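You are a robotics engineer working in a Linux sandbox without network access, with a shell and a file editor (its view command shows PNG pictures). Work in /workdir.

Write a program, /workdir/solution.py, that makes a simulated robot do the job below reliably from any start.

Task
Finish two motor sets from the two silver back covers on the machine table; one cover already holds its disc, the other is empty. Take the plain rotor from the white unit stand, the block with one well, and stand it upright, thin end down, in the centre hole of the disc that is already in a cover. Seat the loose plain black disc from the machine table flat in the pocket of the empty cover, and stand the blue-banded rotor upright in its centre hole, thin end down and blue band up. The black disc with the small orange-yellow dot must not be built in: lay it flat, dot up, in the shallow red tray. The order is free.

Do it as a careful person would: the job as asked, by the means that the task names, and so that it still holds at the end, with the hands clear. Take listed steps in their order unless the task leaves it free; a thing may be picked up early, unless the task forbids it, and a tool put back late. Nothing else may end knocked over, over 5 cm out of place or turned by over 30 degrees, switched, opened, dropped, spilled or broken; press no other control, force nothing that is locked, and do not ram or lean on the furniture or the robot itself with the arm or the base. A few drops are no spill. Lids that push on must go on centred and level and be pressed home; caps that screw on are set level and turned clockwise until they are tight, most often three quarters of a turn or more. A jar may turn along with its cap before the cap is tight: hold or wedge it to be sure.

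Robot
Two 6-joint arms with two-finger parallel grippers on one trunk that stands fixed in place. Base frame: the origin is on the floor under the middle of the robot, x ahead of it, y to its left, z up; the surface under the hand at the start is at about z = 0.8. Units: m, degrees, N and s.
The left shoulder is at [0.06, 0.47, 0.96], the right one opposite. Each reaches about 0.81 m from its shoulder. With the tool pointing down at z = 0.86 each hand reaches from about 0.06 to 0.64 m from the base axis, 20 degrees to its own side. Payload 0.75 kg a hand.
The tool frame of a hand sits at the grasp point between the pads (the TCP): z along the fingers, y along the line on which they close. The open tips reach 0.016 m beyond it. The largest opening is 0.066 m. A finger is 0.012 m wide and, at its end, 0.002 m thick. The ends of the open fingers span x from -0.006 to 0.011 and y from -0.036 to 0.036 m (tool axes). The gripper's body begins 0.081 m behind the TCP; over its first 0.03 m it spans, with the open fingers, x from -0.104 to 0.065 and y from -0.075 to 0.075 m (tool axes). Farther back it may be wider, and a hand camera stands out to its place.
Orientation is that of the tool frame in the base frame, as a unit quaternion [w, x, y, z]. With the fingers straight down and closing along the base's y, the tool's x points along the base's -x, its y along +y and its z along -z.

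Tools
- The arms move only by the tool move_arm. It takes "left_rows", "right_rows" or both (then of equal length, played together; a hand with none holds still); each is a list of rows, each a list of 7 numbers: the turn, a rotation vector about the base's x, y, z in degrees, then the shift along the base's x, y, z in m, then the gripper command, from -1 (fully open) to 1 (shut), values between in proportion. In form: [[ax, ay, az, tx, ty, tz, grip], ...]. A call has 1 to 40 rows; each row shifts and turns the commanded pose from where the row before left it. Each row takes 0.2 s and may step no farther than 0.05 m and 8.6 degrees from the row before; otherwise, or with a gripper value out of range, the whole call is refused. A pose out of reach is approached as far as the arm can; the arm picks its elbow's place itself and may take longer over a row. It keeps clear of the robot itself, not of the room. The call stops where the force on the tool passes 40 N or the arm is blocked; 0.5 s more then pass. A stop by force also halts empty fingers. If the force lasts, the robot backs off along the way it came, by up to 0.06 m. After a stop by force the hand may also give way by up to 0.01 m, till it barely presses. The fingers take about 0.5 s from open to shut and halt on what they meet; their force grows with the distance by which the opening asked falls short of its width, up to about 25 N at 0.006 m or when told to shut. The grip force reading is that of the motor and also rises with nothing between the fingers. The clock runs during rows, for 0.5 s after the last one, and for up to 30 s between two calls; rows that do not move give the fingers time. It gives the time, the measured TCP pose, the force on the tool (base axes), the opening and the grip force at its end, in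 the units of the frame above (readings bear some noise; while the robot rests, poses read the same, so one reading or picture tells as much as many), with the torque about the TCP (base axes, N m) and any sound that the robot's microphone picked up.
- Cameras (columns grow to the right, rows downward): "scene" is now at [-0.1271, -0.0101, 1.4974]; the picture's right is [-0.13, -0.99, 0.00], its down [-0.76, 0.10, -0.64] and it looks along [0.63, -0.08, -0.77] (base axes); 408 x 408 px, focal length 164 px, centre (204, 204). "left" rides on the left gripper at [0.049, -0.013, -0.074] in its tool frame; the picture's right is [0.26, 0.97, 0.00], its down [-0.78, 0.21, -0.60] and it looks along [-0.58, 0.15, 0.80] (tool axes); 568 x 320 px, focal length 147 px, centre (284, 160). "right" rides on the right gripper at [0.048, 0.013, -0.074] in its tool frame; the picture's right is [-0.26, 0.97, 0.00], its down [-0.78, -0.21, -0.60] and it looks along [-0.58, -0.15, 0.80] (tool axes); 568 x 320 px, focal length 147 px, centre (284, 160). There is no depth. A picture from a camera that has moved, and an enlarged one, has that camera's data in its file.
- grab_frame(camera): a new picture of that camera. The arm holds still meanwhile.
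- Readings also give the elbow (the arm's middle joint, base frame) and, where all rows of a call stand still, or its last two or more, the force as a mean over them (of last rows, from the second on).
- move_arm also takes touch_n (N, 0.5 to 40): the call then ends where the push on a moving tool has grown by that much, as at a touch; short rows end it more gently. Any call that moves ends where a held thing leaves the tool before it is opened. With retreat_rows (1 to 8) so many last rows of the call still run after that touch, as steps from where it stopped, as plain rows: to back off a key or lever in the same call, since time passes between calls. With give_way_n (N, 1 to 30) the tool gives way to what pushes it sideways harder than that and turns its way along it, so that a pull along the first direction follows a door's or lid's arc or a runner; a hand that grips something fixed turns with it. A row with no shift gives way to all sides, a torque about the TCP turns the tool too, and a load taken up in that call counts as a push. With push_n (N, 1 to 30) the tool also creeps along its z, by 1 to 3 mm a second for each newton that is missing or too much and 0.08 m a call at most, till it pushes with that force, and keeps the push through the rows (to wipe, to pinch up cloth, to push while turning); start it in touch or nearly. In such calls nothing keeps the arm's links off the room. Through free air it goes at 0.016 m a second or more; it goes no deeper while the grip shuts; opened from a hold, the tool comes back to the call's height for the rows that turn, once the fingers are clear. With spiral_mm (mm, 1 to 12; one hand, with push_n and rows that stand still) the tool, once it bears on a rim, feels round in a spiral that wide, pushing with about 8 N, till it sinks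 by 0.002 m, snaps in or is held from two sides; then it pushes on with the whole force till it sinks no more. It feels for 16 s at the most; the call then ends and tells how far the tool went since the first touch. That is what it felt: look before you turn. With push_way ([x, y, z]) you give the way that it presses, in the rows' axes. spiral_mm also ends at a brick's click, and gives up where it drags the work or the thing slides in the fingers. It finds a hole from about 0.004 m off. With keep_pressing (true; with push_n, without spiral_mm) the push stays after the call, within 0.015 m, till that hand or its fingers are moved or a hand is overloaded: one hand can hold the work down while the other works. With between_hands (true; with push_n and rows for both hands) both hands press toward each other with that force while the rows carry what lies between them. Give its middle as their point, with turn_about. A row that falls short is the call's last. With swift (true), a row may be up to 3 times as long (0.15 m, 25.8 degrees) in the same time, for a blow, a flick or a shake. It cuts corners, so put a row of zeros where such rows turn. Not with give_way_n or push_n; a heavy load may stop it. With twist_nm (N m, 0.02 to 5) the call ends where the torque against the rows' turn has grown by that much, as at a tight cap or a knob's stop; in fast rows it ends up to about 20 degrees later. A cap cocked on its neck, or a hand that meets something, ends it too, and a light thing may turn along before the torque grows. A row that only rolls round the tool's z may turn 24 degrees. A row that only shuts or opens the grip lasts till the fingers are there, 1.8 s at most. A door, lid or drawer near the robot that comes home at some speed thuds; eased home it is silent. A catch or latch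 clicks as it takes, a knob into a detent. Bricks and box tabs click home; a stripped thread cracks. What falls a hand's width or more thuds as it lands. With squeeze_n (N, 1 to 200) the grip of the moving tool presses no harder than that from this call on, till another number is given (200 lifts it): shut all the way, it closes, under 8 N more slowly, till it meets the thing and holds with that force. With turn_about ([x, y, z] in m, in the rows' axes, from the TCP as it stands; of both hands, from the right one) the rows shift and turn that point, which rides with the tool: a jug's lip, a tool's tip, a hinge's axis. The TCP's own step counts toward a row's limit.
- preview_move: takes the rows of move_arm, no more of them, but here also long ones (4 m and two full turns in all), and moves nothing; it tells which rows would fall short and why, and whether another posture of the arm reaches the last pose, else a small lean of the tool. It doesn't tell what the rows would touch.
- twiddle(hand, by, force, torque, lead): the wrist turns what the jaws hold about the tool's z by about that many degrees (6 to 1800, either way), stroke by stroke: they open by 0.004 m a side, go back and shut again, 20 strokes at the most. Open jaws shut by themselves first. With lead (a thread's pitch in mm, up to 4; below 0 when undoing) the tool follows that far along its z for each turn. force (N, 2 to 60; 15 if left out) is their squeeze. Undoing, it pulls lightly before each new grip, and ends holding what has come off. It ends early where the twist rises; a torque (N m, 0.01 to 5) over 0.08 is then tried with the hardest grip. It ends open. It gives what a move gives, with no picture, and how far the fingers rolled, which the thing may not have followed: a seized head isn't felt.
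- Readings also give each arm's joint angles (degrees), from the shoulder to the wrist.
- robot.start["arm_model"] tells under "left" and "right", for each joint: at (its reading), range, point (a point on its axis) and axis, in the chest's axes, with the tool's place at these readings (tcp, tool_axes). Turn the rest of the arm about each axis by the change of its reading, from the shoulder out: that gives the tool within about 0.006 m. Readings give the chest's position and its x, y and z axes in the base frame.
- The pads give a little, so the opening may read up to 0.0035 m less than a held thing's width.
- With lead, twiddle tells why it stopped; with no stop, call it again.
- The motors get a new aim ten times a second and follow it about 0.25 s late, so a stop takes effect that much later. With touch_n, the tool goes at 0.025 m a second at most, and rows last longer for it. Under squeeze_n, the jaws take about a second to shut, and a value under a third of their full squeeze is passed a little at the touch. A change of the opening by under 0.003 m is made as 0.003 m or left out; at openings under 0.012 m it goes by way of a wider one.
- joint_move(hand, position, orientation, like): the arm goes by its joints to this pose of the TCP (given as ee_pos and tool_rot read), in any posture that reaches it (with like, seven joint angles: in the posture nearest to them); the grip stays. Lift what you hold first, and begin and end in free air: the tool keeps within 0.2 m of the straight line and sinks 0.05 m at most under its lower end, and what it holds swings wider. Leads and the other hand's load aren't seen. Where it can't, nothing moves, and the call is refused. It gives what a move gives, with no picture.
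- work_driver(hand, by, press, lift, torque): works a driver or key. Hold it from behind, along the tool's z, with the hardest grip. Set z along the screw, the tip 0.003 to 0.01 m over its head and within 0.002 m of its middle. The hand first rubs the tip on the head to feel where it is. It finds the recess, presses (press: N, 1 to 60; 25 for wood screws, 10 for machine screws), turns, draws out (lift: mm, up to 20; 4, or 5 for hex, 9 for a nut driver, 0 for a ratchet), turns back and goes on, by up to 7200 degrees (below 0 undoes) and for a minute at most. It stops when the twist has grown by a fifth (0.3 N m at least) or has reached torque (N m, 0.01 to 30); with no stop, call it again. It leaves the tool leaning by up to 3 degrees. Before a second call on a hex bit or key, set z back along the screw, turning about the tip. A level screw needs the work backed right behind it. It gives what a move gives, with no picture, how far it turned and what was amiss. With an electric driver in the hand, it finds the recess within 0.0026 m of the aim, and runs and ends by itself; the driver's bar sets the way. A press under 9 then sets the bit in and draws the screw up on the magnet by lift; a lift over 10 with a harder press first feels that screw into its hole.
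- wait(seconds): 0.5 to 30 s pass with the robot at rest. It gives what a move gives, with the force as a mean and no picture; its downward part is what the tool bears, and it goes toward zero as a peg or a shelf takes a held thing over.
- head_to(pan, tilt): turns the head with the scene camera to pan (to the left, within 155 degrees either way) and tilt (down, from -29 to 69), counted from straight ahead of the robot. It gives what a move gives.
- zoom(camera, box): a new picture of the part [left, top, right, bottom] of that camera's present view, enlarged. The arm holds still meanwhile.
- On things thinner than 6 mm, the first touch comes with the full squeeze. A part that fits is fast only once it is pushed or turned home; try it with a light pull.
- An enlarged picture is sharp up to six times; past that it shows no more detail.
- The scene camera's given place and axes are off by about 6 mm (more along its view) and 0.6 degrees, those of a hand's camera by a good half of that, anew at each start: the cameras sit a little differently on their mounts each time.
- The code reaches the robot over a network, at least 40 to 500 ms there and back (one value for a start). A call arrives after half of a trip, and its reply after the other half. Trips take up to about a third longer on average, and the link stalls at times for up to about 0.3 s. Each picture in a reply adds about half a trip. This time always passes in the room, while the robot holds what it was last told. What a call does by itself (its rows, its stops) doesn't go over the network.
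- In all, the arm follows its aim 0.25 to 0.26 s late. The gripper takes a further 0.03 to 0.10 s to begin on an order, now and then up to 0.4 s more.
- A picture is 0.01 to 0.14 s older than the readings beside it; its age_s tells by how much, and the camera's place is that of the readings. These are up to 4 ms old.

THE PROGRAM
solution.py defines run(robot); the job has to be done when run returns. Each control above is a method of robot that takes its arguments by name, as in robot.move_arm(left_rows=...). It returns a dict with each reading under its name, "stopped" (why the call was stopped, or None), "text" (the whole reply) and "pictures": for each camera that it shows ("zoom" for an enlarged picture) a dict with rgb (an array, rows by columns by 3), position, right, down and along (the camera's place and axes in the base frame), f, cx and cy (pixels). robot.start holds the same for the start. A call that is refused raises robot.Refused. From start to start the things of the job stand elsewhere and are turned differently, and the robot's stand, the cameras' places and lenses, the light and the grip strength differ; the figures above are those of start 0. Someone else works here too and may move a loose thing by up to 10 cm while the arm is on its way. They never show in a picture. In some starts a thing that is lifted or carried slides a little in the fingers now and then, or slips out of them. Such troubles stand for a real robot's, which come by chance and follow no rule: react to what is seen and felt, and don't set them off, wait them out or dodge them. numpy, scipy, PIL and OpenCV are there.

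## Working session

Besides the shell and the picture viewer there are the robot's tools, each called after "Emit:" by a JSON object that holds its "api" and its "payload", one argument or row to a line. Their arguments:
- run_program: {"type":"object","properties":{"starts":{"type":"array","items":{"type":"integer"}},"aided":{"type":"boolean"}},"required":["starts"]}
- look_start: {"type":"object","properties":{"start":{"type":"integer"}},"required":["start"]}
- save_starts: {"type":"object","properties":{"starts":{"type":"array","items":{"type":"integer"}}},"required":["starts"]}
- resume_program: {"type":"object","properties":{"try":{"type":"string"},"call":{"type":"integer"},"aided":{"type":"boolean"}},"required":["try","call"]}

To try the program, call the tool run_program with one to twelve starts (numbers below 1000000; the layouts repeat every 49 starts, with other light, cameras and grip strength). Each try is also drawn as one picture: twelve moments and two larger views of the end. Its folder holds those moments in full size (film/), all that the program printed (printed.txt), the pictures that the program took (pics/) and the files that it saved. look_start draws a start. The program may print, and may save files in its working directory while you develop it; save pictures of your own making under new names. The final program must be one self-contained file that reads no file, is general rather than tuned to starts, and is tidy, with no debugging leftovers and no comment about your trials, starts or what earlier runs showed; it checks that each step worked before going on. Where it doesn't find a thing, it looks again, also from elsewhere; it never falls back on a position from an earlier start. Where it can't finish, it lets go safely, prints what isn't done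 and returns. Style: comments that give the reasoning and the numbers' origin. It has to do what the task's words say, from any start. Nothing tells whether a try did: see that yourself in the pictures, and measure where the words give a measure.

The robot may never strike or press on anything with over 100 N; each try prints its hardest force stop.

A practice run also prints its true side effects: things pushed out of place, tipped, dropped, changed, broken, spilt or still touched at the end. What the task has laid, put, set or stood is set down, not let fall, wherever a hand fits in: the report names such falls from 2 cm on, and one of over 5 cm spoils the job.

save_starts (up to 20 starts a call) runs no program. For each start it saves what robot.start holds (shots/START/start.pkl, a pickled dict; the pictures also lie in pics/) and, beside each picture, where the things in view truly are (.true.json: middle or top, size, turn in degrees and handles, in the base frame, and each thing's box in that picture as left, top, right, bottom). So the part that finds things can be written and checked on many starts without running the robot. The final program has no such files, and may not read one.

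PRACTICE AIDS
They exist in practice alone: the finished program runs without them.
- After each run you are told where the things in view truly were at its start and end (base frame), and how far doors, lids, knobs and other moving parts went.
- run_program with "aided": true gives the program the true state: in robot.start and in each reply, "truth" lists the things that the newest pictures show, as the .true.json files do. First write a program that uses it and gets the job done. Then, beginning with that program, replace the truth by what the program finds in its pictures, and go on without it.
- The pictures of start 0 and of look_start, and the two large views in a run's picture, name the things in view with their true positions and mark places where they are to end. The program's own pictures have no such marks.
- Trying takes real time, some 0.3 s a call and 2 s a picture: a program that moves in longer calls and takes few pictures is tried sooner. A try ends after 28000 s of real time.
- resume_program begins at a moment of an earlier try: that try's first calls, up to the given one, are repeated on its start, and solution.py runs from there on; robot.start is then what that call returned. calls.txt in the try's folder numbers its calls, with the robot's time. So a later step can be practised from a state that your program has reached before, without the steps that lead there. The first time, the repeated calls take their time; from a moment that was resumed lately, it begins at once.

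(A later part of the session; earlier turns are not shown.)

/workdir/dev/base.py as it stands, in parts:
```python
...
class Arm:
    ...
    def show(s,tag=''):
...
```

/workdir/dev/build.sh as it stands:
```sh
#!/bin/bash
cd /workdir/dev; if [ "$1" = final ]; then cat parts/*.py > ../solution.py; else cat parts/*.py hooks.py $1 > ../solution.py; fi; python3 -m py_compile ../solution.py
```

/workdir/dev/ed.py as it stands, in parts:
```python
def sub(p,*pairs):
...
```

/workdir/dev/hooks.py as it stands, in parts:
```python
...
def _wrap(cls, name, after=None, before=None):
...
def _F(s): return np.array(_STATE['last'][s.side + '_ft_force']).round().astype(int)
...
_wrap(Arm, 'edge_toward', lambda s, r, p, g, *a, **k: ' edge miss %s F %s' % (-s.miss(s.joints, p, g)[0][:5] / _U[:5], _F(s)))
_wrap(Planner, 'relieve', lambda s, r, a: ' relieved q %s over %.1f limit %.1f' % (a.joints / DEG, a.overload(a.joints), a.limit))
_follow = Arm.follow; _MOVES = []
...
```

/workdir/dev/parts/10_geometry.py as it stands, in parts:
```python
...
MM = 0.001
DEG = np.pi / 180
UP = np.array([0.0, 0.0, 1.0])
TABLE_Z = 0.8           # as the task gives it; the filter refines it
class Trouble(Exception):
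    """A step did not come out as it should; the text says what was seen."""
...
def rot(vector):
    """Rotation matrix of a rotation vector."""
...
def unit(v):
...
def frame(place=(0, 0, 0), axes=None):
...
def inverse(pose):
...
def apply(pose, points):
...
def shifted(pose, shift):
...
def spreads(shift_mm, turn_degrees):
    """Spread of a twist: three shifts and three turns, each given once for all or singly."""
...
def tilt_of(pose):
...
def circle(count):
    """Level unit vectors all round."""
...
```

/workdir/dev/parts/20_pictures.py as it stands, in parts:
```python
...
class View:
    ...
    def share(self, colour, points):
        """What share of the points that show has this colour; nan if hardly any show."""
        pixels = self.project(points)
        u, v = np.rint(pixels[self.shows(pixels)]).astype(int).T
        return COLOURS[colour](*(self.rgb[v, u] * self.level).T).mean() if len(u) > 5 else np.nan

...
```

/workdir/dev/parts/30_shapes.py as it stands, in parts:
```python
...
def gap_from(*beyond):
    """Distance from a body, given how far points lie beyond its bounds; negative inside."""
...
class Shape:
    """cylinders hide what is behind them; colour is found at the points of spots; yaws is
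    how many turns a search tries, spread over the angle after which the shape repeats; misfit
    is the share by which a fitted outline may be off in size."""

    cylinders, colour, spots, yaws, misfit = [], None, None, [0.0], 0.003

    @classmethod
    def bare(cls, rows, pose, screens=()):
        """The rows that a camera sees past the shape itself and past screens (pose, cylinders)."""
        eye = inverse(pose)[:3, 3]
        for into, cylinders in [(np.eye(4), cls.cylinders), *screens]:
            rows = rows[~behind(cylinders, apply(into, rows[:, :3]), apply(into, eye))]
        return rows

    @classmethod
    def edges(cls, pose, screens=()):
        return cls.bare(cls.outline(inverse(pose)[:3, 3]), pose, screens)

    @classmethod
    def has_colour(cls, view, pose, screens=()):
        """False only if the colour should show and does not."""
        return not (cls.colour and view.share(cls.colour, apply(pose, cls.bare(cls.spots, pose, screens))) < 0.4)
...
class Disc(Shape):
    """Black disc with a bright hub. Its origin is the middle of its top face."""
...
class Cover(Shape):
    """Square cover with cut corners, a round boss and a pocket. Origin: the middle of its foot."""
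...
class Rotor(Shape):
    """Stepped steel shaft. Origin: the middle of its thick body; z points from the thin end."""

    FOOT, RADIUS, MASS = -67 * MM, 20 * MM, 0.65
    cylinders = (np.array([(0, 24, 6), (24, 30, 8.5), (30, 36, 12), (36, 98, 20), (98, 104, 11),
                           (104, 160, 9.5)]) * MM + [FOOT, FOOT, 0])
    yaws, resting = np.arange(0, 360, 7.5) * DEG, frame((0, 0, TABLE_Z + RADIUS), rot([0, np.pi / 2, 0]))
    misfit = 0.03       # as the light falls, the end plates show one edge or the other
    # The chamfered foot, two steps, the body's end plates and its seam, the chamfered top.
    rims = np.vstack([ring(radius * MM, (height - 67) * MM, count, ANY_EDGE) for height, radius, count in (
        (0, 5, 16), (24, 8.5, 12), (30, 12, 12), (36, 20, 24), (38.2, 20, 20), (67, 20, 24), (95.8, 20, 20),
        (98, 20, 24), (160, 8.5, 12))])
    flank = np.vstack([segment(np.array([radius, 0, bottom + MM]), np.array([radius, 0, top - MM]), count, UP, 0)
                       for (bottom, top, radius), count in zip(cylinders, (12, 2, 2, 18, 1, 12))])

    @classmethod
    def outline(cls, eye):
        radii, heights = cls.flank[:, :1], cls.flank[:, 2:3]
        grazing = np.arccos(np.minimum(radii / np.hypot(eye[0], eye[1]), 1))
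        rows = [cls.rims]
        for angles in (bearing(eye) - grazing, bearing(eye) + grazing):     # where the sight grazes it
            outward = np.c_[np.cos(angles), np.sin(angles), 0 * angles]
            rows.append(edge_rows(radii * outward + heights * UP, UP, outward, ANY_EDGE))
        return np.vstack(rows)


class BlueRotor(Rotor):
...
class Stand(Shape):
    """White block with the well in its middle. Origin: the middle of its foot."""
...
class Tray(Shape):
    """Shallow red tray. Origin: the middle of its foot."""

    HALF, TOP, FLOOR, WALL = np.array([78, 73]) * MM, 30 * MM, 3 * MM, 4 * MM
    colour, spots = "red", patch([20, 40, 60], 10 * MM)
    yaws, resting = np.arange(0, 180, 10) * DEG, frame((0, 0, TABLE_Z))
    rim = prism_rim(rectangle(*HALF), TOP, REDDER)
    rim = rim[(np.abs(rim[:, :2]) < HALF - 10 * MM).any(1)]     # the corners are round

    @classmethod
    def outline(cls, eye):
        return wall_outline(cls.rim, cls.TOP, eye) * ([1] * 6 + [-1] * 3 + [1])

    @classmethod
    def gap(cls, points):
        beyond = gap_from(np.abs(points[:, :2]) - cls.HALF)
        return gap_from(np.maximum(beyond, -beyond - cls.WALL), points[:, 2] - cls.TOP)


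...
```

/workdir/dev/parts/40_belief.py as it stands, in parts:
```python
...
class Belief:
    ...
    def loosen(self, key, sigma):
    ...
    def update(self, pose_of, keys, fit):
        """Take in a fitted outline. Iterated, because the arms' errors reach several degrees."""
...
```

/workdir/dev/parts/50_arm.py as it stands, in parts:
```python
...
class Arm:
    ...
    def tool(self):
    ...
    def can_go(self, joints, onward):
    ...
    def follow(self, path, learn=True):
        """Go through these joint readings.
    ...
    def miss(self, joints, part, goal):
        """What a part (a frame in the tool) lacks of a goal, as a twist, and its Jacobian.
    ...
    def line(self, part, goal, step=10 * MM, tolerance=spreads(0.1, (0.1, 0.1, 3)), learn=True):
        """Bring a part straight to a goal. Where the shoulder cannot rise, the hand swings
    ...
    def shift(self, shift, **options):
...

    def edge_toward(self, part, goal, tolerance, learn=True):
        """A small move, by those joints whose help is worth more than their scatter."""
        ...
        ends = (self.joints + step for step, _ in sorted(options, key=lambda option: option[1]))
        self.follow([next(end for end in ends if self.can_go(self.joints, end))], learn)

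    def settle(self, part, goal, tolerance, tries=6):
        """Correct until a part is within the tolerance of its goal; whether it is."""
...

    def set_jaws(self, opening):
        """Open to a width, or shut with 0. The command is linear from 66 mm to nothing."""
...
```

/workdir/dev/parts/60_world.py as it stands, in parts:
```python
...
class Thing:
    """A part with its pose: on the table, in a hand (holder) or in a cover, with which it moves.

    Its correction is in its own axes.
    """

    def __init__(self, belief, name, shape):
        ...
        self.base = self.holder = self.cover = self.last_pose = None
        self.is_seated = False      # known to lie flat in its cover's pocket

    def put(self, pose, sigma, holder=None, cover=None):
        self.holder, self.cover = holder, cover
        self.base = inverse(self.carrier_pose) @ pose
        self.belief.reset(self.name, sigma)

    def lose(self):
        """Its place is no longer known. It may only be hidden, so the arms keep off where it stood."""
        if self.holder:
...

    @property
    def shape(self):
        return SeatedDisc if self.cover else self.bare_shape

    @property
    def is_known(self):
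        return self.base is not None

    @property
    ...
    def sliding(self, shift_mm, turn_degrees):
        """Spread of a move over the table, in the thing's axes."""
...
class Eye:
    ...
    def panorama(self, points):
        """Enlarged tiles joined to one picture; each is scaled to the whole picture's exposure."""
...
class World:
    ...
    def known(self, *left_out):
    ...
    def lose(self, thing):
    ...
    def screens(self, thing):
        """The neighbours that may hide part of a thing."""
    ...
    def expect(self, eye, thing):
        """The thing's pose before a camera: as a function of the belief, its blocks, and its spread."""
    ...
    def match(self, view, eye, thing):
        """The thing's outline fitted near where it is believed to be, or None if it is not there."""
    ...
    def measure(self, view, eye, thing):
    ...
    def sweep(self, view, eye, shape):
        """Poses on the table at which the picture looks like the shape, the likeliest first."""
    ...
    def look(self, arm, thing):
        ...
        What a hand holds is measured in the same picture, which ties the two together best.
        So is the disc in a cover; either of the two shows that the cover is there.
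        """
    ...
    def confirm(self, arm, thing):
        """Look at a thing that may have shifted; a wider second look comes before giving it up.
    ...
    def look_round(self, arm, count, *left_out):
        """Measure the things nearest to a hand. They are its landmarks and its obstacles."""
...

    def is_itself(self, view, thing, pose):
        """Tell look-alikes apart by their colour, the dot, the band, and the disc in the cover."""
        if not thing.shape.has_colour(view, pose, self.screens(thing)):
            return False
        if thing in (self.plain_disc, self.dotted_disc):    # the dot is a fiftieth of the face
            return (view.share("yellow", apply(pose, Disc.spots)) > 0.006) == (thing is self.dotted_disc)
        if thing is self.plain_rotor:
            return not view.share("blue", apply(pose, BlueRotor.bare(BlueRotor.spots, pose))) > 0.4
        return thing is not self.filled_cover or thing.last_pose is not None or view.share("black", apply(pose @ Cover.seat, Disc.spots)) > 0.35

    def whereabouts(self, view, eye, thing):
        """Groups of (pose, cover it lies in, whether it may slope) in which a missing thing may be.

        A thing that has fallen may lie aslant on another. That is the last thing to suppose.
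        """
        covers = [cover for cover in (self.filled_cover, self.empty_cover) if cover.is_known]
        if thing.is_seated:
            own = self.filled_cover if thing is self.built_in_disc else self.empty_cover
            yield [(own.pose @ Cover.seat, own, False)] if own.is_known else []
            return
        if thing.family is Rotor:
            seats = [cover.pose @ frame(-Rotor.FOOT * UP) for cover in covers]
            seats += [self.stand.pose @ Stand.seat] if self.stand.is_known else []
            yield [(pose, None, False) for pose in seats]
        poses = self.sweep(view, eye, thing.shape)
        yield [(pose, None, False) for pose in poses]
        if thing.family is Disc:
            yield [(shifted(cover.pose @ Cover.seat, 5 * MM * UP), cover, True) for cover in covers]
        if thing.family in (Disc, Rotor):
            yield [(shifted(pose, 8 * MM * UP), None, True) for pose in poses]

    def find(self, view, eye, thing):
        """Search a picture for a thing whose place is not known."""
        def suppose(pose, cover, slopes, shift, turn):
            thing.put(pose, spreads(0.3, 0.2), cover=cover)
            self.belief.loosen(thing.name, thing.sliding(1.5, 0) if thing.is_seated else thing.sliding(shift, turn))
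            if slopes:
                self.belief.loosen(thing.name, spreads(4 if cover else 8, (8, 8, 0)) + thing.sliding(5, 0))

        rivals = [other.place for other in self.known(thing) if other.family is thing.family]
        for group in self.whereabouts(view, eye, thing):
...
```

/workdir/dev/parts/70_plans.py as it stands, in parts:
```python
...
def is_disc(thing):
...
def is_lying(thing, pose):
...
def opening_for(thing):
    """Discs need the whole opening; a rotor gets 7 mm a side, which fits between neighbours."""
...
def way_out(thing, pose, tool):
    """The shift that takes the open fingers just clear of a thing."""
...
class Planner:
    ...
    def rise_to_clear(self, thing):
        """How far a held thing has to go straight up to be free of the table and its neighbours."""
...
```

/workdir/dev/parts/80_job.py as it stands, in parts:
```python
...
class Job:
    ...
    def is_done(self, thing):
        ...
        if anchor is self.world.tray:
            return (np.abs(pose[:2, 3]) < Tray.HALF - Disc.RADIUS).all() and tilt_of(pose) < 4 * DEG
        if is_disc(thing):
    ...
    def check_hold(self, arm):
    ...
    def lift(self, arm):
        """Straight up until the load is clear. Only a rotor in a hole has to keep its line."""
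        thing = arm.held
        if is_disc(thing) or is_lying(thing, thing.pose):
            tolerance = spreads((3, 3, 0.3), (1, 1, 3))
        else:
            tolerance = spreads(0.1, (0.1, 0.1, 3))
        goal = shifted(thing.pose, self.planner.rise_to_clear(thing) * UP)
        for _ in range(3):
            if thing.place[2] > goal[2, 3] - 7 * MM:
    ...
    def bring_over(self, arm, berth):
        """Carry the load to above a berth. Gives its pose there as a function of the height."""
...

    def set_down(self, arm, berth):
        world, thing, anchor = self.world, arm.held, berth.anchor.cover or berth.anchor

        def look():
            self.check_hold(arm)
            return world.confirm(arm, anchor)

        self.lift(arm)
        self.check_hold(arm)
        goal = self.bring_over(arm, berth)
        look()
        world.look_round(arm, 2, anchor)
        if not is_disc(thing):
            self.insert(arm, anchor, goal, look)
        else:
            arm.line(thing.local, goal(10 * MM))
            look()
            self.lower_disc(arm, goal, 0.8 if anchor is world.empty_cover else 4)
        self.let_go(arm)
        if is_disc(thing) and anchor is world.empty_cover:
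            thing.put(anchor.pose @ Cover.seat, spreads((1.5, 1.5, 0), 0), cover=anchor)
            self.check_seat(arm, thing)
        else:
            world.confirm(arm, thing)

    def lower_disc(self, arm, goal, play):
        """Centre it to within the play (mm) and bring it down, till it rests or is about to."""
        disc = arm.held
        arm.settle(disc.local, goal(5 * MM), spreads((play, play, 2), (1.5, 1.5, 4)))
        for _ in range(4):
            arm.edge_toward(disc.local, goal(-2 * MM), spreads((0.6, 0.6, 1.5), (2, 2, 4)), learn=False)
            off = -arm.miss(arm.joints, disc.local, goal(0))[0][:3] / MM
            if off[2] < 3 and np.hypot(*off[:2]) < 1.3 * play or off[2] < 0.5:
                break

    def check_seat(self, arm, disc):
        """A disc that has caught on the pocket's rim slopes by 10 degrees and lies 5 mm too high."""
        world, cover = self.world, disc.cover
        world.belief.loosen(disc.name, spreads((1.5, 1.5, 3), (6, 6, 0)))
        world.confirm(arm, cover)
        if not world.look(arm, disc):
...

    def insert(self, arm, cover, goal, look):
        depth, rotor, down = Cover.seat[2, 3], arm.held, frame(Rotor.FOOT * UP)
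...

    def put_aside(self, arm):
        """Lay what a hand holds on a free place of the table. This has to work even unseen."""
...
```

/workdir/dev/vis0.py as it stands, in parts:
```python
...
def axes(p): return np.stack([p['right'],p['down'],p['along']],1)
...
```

```bash
cd /workdir/dev && cp -r parts parts_024 && python3 - <<'EOF'
import re
from ed import sub
# rename cover -> host for the attribute
for f in ('parts/60_world.py','parts/80_job.py','parts/70_plans.py'):
    s=open(f).read()
    s=re.sub(r'\b(self|thing|disc|anchor)\.cover\b',r'\1.host',s)
    s=s.replace('cover=cover','host=cover').replace('cover=anchor','host=anchor')
    open(f,'w').write(s)
sub('parts/30_shapes.py',("30 * MM, 3 * MM, 4 * MM","30 * MM, 4 * MM, 4 * MM"))
sub('parts/50_arm.py',
('''    def set_jaws(self, opening):''','''    def arc(self, part):
        """How a part moves for each unit that the shoulder alone raises it."""
        rates = self.miss(self.joints, part, self.tool)[1][:3, 1]
        return rates / rates[2]

    def dip(self, part, goal):
        """Lower a part to a goal's height by the shoulder alone, on its known arc.

        Two joints never break free together, and the part would stray by 2 mm on the way.
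        """
        error, jacobian = self.miss(self.joints, part, goal)
        self.follow([self.joints + np.eye(6)[1] * max(error[2] / jacobian[2, 1], 0.1 * DEG)], learn=False)

    def set_jaws(self, opening):'''),
('''    def edge_toward(self, part, goal, tolerance, learn=True):''','''    def edge_toward(self, part, goal, tolerance):'''),
('''if self.can_go(self.joints, end))], learn)''','''if self.can_go(self.joints, end))])'''))
sub('parts/60_world.py',
('''    """A part with its pose: on the table, in a hand (holder) or in a cover, with which it moves.''',
 '''    """A part with its pose: on the table, in a hand (holder), or in a cover or the tray (host).'''),
('''    Its correction is in its own axes.''','''    It moves with its holder or host. Its correction is in its own axes.'''),
('''        self.is_seated = False      # known to lie flat in its cover's pocket
''','''        self.is_seated = False      # a disc that is known to lie flat in its cover's pocket
        self.is_shy = False         # a hand's camera has found it where the head did not
'''),
('''    def put(self, pose, sigma, holder=None, cover=None):
        self.holder, self.host = holder, cover
''','''    def put(self, pose, sigma, holder=None, host=None):
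        self.holder, self.host, self.is_shy = holder, host, False
'''),
('''    @property
    def shape(self):
        return SeatedDisc if self.host else self.bare_shape
''','''    @property
    def in_cover(self):
        return self.host is not None and self.host.family is Cover

    @property
    def shape(self):
        return SeatedDisc if self.family is Disc and self.in_cover else self.bare_shape
'''),
('''[disc for disc in self.things if disc.host is thing]''','''[part for part in self.things if part.host is thing]'''),
('''        So is the disc in a cover; either of the two shows that the cover is there.''','''        So is what a cover holds, which shows that the cover is there as well as its outline does.'''),
)
s=open('parts/60_world.py').read()
i=s.index('    def is_itself(')
s=s[:i]+'''    def is_itself(self, view, thing, pose):
        """Tell look-alikes apart by their colour, the dot, the band, and the disc in the cover."""
        shape = thing.shape
        if shape.colour and not view.share(shape.colour, apply(pose, shape.bare(shape.spots, pose, self.screens(thing)))) >= 0.4:
            return False
        if thing in (self.plain_disc, self.dotted_disc):    # the dot is a fiftieth of the face
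            return (view.share("yellow", apply(pose, Disc.spots)) > 0.006) == (thing is self.dotted_disc)
        if thing is self.plain_rotor:
            return not view.share("blue", apply(pose, BlueRotor.bare(BlueRotor.spots, pose))) > 0.4
        if thing is self.filled_cover and thing.last_pose is None:
            return view.share("black", apply(pose @ Cover.seat, Disc.spots)) > 0.35
        return True

    def whereabouts(self, view, eye, thing):
        """Groups of guesses for a missing thing: (pose, host, how far it may slide, whether it may slope).

        A thing that has fallen may lie aslant on another. That is the last thing to suppose.
        """
        covers = [cover for cover in (self.filled_cover, self.empty_cover) if cover.is_known]
        if thing.is_seated:
            own = self.filled_cover if thing is self.built_in_disc else self.empty_cover
            yield [(own.pose @ Cover.seat, own, 1.5, False)] if own.is_known else []
            return
        if thing.family is Rotor:
            yield [(cover.pose @ Rotor.on_foot, cover, 0.7, False) for cover in covers]
            yield [(self.stand.pose @ Stand.seat, None, 8, False)] if self.stand.is_known else []
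        swept = [(pose, None) for pose in self.sweep(view, eye, thing.shape)]
        if thing.family is Disc and self.tray.is_known:
            swept = [(shifted(pose, Tray.FLOOR * UP), self.tray) if Tray.holds(inverse(self.tray.pose) @ pose)
                     else (pose, None) for pose, _ in swept]
        yield [(pose, host, 8, False) for pose, host in swept]
        if thing.family is Disc:
            yield [(shifted(cover.pose @ Cover.seat, 5 * MM * UP), cover, 8, True) for cover in covers]
        if thing.family is Rotor:   # with its foot only in the disc, a rotor leans by 17 degrees
            yield [(cover.pose @ frame(Cover.FLOOR * UP, rot(axis * 17 * DEG)) @ Rotor.on_foot, cover, 3, True)
                   for cover in covers for axis in circle(10)]
        if thing.family in (Disc, Rotor):
            yield [(shifted(pose, 8 * MM * UP), host, 8, True) for pose, host in swept]

    def find(self, view, eye, thing):
        """Search a picture for a thing whose place is not known."""
        def suppose(pose, host, play, slopes):
            thing.put(pose, spreads(0.3, 0.2), host=host)
            self.belief.loosen(thing.name, thing.sliding(play, 0.75 * play))
            if slopes:
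                self.belief.loosen(thing.name, spreads(4 if host else 8, (8, 8, 0)))

        def is_credible(fit):
            """At more than 1.5 mm a pixel, clutter fits an outline too."""
            place = (eye.pose @ fit.pose)[:3, 3]
            return (fit.pose[2, 3] / view.f < 1.5 * MM and self.is_itself(view, thing, fit.pose)
                    and all(np.linalg.norm(place - other.place) > 0.035
                            for other in self.known(thing) if other.family is thing.family))

        for group in self.whereabouts(view, eye, thing):
            found = []
            for guess in group:
                suppose(*guess)
                fit = self.match(view, eye, thing)
                if fit and is_credible(fit):
                    away = 0 if thing.last_pose is None else np.linalg.norm((guess[0] - thing.last_pose)[:3, 3])
                    found.append((fit.support - 0.01 * fit.surprise ** 2 - away, guess, fit))
            thing.base = thing.host = None
            if found:
                _, guess, fit = max(found, key=lambda entry: entry[0])
                suppose(*guess)
                if not thing.in_cover:      # the guess is from this same picture, so it is no knowledge
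                    self.belief.loosen(thing.name, thing.sliding(100, 30))
                self.belief.update(*self.expect(eye, thing)[:2], fit)
                thing.is_shy = eye.arm is not None
                return

    def survey(self, arm=None, recheck=True):
        """Search the table from the head or from a hand for what is missing. With recheck, each
        thing is first looked for at its last place, unless its neighbours hide most of it."""
        eye = self.eyes[arm]
        view = eye.panorama(self.CELLS + TABLE_Z * UP)
        for thing in self.things if recheck else ():
            if thing.is_known and thing.shape is not SeatedDisc:
                pose = inverse(eye.pose) @ thing.pose
                is_bare = len(thing.shape.edges(pose, self.screens(thing))) > 0.6 * len(thing.shape.edges(pose))
                if not thing.in_cover:
                    self.belief.loosen(thing.name, thing.sliding(2, 2))
                if not self.measure(view, eye, thing) and is_bare and not thing.is_shy:
                    self.lose(thing)
        for thing in self.things:
            if not thing.is_known:
                self.find(view, eye, thing)
'''
open('parts/60_world.py','w').write(s)
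sub('parts/30_shapes.py',
('''    misfit = 0.03 ''','''    foot, on_foot = frame(FOOT * UP), frame(-FOOT * UP)     # the foot in the rotor's frame, and the reverse
    misfit = 0.03 '''),
('''    @classmethod
    def gap(cls, points):
        beyond = gap_from(''','''    @classmethod
    def holds(cls, pose):
        """Whether a disc at this pose lies within the walls."""
        return (np.abs(pose[:2, 3]) < cls.HALF - Disc.RADIUS).all()

    @classmethod
    def gap(cls, points):
        beyond = gap_from('''),
('''    @classmethod
    def has_colour(cls, view, pose, screens=()):
        """False only if the colour should show and does not."""
        return not (cls.colour and view.share(cls.colour, apply(pose, cls.bare(cls.spots, pose, screens))) < 0.4)
''','''    @classmethod
    def has_colour(cls, view, pose, screens=()):
        return not cls.colour or view.share(cls.colour, apply(pose, cls.bare(cls.spots, pose, screens))) > 0.4
'''))
sub('parts/60_world.py',('''        shape = thing.shape
        if shape.colour and not view.share(shape.colour, apply(pose, shape.bare(shape.spots, pose, self.screens(thing)))) >= 0.4:
''','''        if not thing.shape.has_colour(view, pose, self.screens(thing)):
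'''))
sub('parts/20_pictures.py',('''"""What share of the points that show has this colour; nan if hardly any show."""''','''"""What share of the points that show has this colour; none if hardly any show."""'''),("if len(u) > 5 else np.nan","if len(u) > 5 else 0.0"))
sub('parts/60_world.py',('''            return not view.share("blue", apply(pose, BlueRotor.bare(BlueRotor.spots, pose))) > 0.4''','''            return not BlueRotor.has_colour(view, pose)'''))

s=open('parts/80_job.py').read()
i=s.index('    def set_down('); j=s.index('    def check_seat(')
s=s[:i]+'''    def set_down(self, arm, berth):
        world, thing, host = self.world, arm.held, berth.anchor.host or berth.anchor

        def look():
            self.check_hold(arm)
            return world.confirm(arm, host)

        self.lift(arm)
        self.check_hold(arm)
        goal = self.bring_over(arm, berth)
        look()
        world.look_round(arm, 2, host)
        if not is_disc(thing):
            self.insert(arm, berth.anchor, goal, look)
            self.let_go(arm, host.pose @ Rotor.on_foot, spreads(0.5, (0.7, 0.7, 0)), host)
            world.confirm(arm, host)
            if not world.look(arm, thing):
                thing.lose()
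                raise Trouble(f"the {thing.name} is not seen upright in its cover")
            return
        arm.line(thing.local, goal(10 * MM))
        look()
        if host is world.tray:
            self.lower_disc(arm, goal, 4)
            self.let_go(arm, goal(0), spreads((4, 4, 1), (1, 1, 0)), host)
            world.confirm(arm, thing)
        else:
            self.lower_disc(arm, goal, 0.8)
            self.let_go(arm, host.pose @ Cover.seat, spreads((1.5, 1.5, 0), 0), host)
            self.check_seat(arm, thing)

    def lower_disc(self, arm, goal, play):
        """Centre it to within the play (mm) for where it passes a pocket's rim, and bring it to rest."""
        part = arm.held.local
        arm.settle(part, shifted(goal(2 * MM), 3.5 * MM * arm.arc(part)), spreads((play, play, 2), (1.5, 1.5, 4)), 8)
        for below in (1.5, 3, 5):
            arm.dip(part, goal(-below * MM))
            if arm.held.place[2] < goal(1.2 * MM)[2, 3]:
                break

'''+s[j:]
i=s.index('    def insert('); j=s.index('    def put_aside(')
s=s[:i]+'''    def insert(self, arm, disc, goal, look):
        """Put the rotor's foot through the disc and on into the bearing in the pocket's floor."""
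        world, rotor, cover, depth = self.world, arm.held, disc.host, Cover.seat[2, 3]

        def foot_to(height, back=0.0):
            """The foot, and its goal at a height over the disc's face, or farther back on its arc."""
            foot = rotor.local @ Rotor.foot
            return foot, shifted(goal(depth + height) @ Rotor.foot, aside * [1, 1, 0] + back * arm.arc(foot))

        def height():
            return -arm.miss(arm.joints, *foot_to(0))[0][2]

        def look_twice():
            if not any([look(), world.look(None, cover)]):
                raise Trouble("no camera shows the hole")

        def enters(level, back):
            """Line up for a hole's mouth and dip into it; whether the foot gets past."""
            arm.settle(*foot_to(level - 0.5 * MM, back), spreads((0.6, 0.6, 1.5), (1.5, 1.5, 5)))
            for below in (4.5, 6):
                arm.dip(*foot_to(level - below * MM))
                if height() < level - 2.5 * MM:
                    return True
            return False

        # The hand's camera is unsure along its line of sight, which the head sees from the side.
        # If the foot still lands on the hub, the hole is felt for along that line.
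        for ahead in np.array([0, 0, 2.5, -2.5, 5, -5]) * MM:
            aside = ahead * unit(arm.tool[:3, 2] * [1, 1, 0])
            arm.line(*foot_to(6 * MM))
            look_twice()
            if enters(0, 3.5 * MM):
                break
        else:
            raise Trouble("the rotor does not go into the disc")
        # The disc has 2 mm of play and now goes along with the foot, but the bearing is in the
        # cover's middle. After a miss, the disc shows where the foot really is.
        aside = aside + cover.place - disc.place
        for around in np.vstack([0 * UP, 1.3 * MM * circle(4), 0 * UP]):
            if enters(-Disc.THICKNESS, 4.5 * MM):
                break
            arm.line(*foot_to(-5 * MM))
            world.belief.loosen(disc.name, disc.sliding(1.5, 0))
            look_twice()
            aside = (rotor.pose @ Rotor.foot)[:3, 3] + cover.place - 2 * disc.place + around
        else:
            raise Trouble("the rotor does not go into the bearing")
        for _ in range(3):
            arm.line(*foot_to(-depth - 3 * MM), step=3 * MM, learn=False)
            if height() < -depth + 4 * MM:
                return
        raise Trouble("the rotor does not go home")

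    def let_go(self, arm, pose, sigma, host=None):
        """Open and draw back; the thing should then be at this pose, give or take sigma."""
        thing, arm.held = arm.held, None
        thing.put(pose, sigma, host=host)
        arm.set_jaws(opening_for(thing))
        arm.shift(way_out(thing, pose, arm.tool) + (30 * MM * UP if is_disc(thing) else 0), step=5 * MM)

'''+s[j:]
open('parts/80_job.py','w').write(s)
sub('parts/80_job.py',
('''        self.let_go(arm)

    def withdraw''','''        self.let_go(arm, thing.pose, spreads(5, (2, 2, 0)))

    def withdraw'''),
('''return (np.abs(pose[:2, 3]) < Tray.HALF - Disc.RADIUS).all() and tilt_of(pose) < 4 * DEG''','''return Tray.holds(pose) and tilt_of(pose) < 4 * DEG'''),
('''        if thing.host is self.anchors[thing] and np.hypot''','''        if thing.in_cover and thing.host is self.anchors[thing] and np.hypot'''),
('''        """Straight up until the load is clear. Only a rotor in a hole has to keep its line."""
        thing = arm.held
        if is_disc(thing) or is_lying(thing, thing.pose):
            tolerance = spreads((3, 3, 0.3), (1, 1, 3))
        else:
            tolerance = spreads(0.1, (0.1, 0.1, 3))
        goal = shifted(thing.pose, self.planner.rise_to_clear(thing) * UP)
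''','''        """Straight up until the load is clear. Only a rotor in a hole has to keep its own line."""
        thing = arm.held
        if is_disc(thing) or tilt_of(thing.pose) > 25 * DEG:
            way, tolerance = UP, spreads((3, 3, 0.3), (1, 1, 3))
        else:
            way, tolerance = thing.pose[:3, 2], spreads(0.1, (0.1, 0.1, 3))
        goal = shifted(thing.pose, self.planner.rise_to_clear(thing) * way)
'''))
sub('hooks.py',('''_wrap(Planner, 'relieve\'''','''_wrap(Arm, 'dip', lambda s, r, p, g: ' dip miss %s F %s' % (-s.miss(s.joints, p, g)[0][:5] / _U[:5], _F(s)))
_wrap(Planner, 'relieve\''''))
EOF
grep -n "cover" parts/*.py | grep -E "\.cover\b|cover=" ; sed -n '/def is_done/,/def berth_of/p' parts/80_job.py; ./build.sh; cat lib.py t8.py off.py
```

```text
    def is_done(self, thing):
        anchor = self.anchors[thing]
        if not thing.is_known or thing.holder or not self.has_berth(thing):
            return False
        pose = inverse(anchor.pose) @ thing.pose
        if anchor is self.world.tray:
            return Tray.holds(pose) and tilt_of(pose) < 4 * DEG
        if is_disc(thing):
            return thing.is_seated and thing.host is anchor
        foot = apply(pose, Rotor.FOOT * UP)
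        return np.hypot(*foot[:2]) < 4 * MM and foot[2] < -15 * MM and tilt_of(pose) < 6 * DEG

    def berth_of(self, thing):
import glob,pickle,time,sys
exec(''.join(open(f).read() for f in sorted(glob.glob('/workdir/dev/parts/*.py'))))
np.set_printoptions(suppress=True,linewidth=220,precision=2)
from off import *
for run in sys.argv[1:]:
    D=pickle.load(open(f'../runs/{run}/data.pkl','rb'));v=pano(D);W=World(Fake(D['start']));eye=W.eyes[None];items=[]
    eye.panorama=lambda p:v
    t=time.time();W.survey();print(run,time.time()-t,W.belief['scene']/np.repeat([MM,DEG],3))
    for th in W.things:
        if th.base is None: print(th.name,'MISSING');continue
        f=W.match(v,eye,th)
        T=[x for x in D['truth'] if 'centre' in x];k=min(T,key=lambda x:np.linalg.norm(x['centre']-th.place))
        print('%-18s'%th.name,th.place*1e3,'%.0f'%(bearing(th.pose[:,0]+th.pose[:,2])/DEG),f and '%.2f %.1f'%(f.support,f.surprise),k['name'],(th.place-k['centre'])[:2]*1e3,k.get('yaw'))
        P=inverse(eye.pose)@th.pose;items.append((in_picture(v,th.shape.edges(P,W.screens(th)),P)[1],(255,0,255)))
    cv2.imwrite('/tmp/a.png',overlay(v,items)[:,:,::-1])
from lib import *
class Fake:
    def __init__(s,start): s.start=start
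def pano(D):
    n=D['n'];t=D['tiles'];w=D['pic'];parts=[]
    for z in t:
        u=int(round(204-z['cx']/6));v=int(round(204-z['cy']/6))
        parts.append(z['rgb']*w['rgb'][v:v+68,u:u+68].mean()/z['rgb'].mean())
    return View({**t[0],'rgb':np.vstack([np.hstack(parts[k:k+n[0]]) for k in range(0,len(parts),n[0])]).astype(np.float32)})
def overlay(view,items,scale=1):
    im=np.clip(view.rgb,0,255).astype(np.uint8).copy()
    if scale!=1: im=cv2.resize(im,None,fx=scale,fy=scale,interpolation=cv2.INTER_CUBIC)
    for pix,c in items:
        for p in pix: cv2.circle(im,tuple(np.rint((p+.5)*scale-.5).astype(int).tolist()),1,c,-1)
    return im
if __name__=='__main__':
  for run in sys.argv[1:]:
    D=pickle.load(open(f'../runs/{run}/data.pkl','rb'));v=pano(D);W=World(Fake(D['start']));eye=W.eyes[None];items=[]
    for th in (W.stand,W.tray,W.filled_cover,W.empty_cover,W.plain_disc,W.blue_rotor,W.plain_rotor):
        t=time.time();c=W.sweep(v,eye,th.shape);print(th.name,'%.1f s'%(time.time()-t))
        for p in c[:4]:
            th.put(p,np.zeros(6));th.put(p,th.sliding(5,6));pose_of,_,sp=W.expect(eye,th)
            f=best_fit(v,W.outline_of(th),pose_of(),sp)
            if f:
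                P=eye.pose@f.pose;print('   ',p[:3,3]*1e3,P[:3,3]*1e3,'sup %.2f sur %.1f'%(f.support,f.surprise),'%.1f'%(time.time()-t))
                if f.support>.5: items.append((in_picture(v,W.outline_of(th)(f.pose),f.pose)[1],(255,0,255)))
        th.base=None
    cv2.imwrite('/tmp/a.png',overlay(v,items)[:,:,::-1])
```

```bash
cd /workdir/dev && ls ../runs/*/data.pkl | head; python3 t8.py $(ls -d ../runs/*/data.pkl | head -2 | cut -d/ -f3) 2>&1 | tail -22
```

```text
../runs/005_start20/data.pkl
../runs/005_start6/data.pkl
../runs/006_start6/data.pkl
../runs/007_start5/data.pkl
../runs/008_start3/data.pkl
../runs/008_start5/data.pkl
../runs/009_start1/data.pkl
../runs/010_start2/data.pkl
../runs/010_start9/data.pkl
Traceback (most recent call last):
  File "/workdir/dev/t8.py", line 3, in <module>
    D=pickle.load(open(f'../runs/{run}/data.pkl','rb'));v=pano(D);W=World(Fake(D['start']));eye=W.eyes[None];items=[]
                                                          ~~~~^^^
  File "/workdir/dev/off.py", line 5, in pano
    n=D['n'];t=D['tiles'];w=D['pic'];parts=[]
      ~^^^^^
KeyError: 'n'
```

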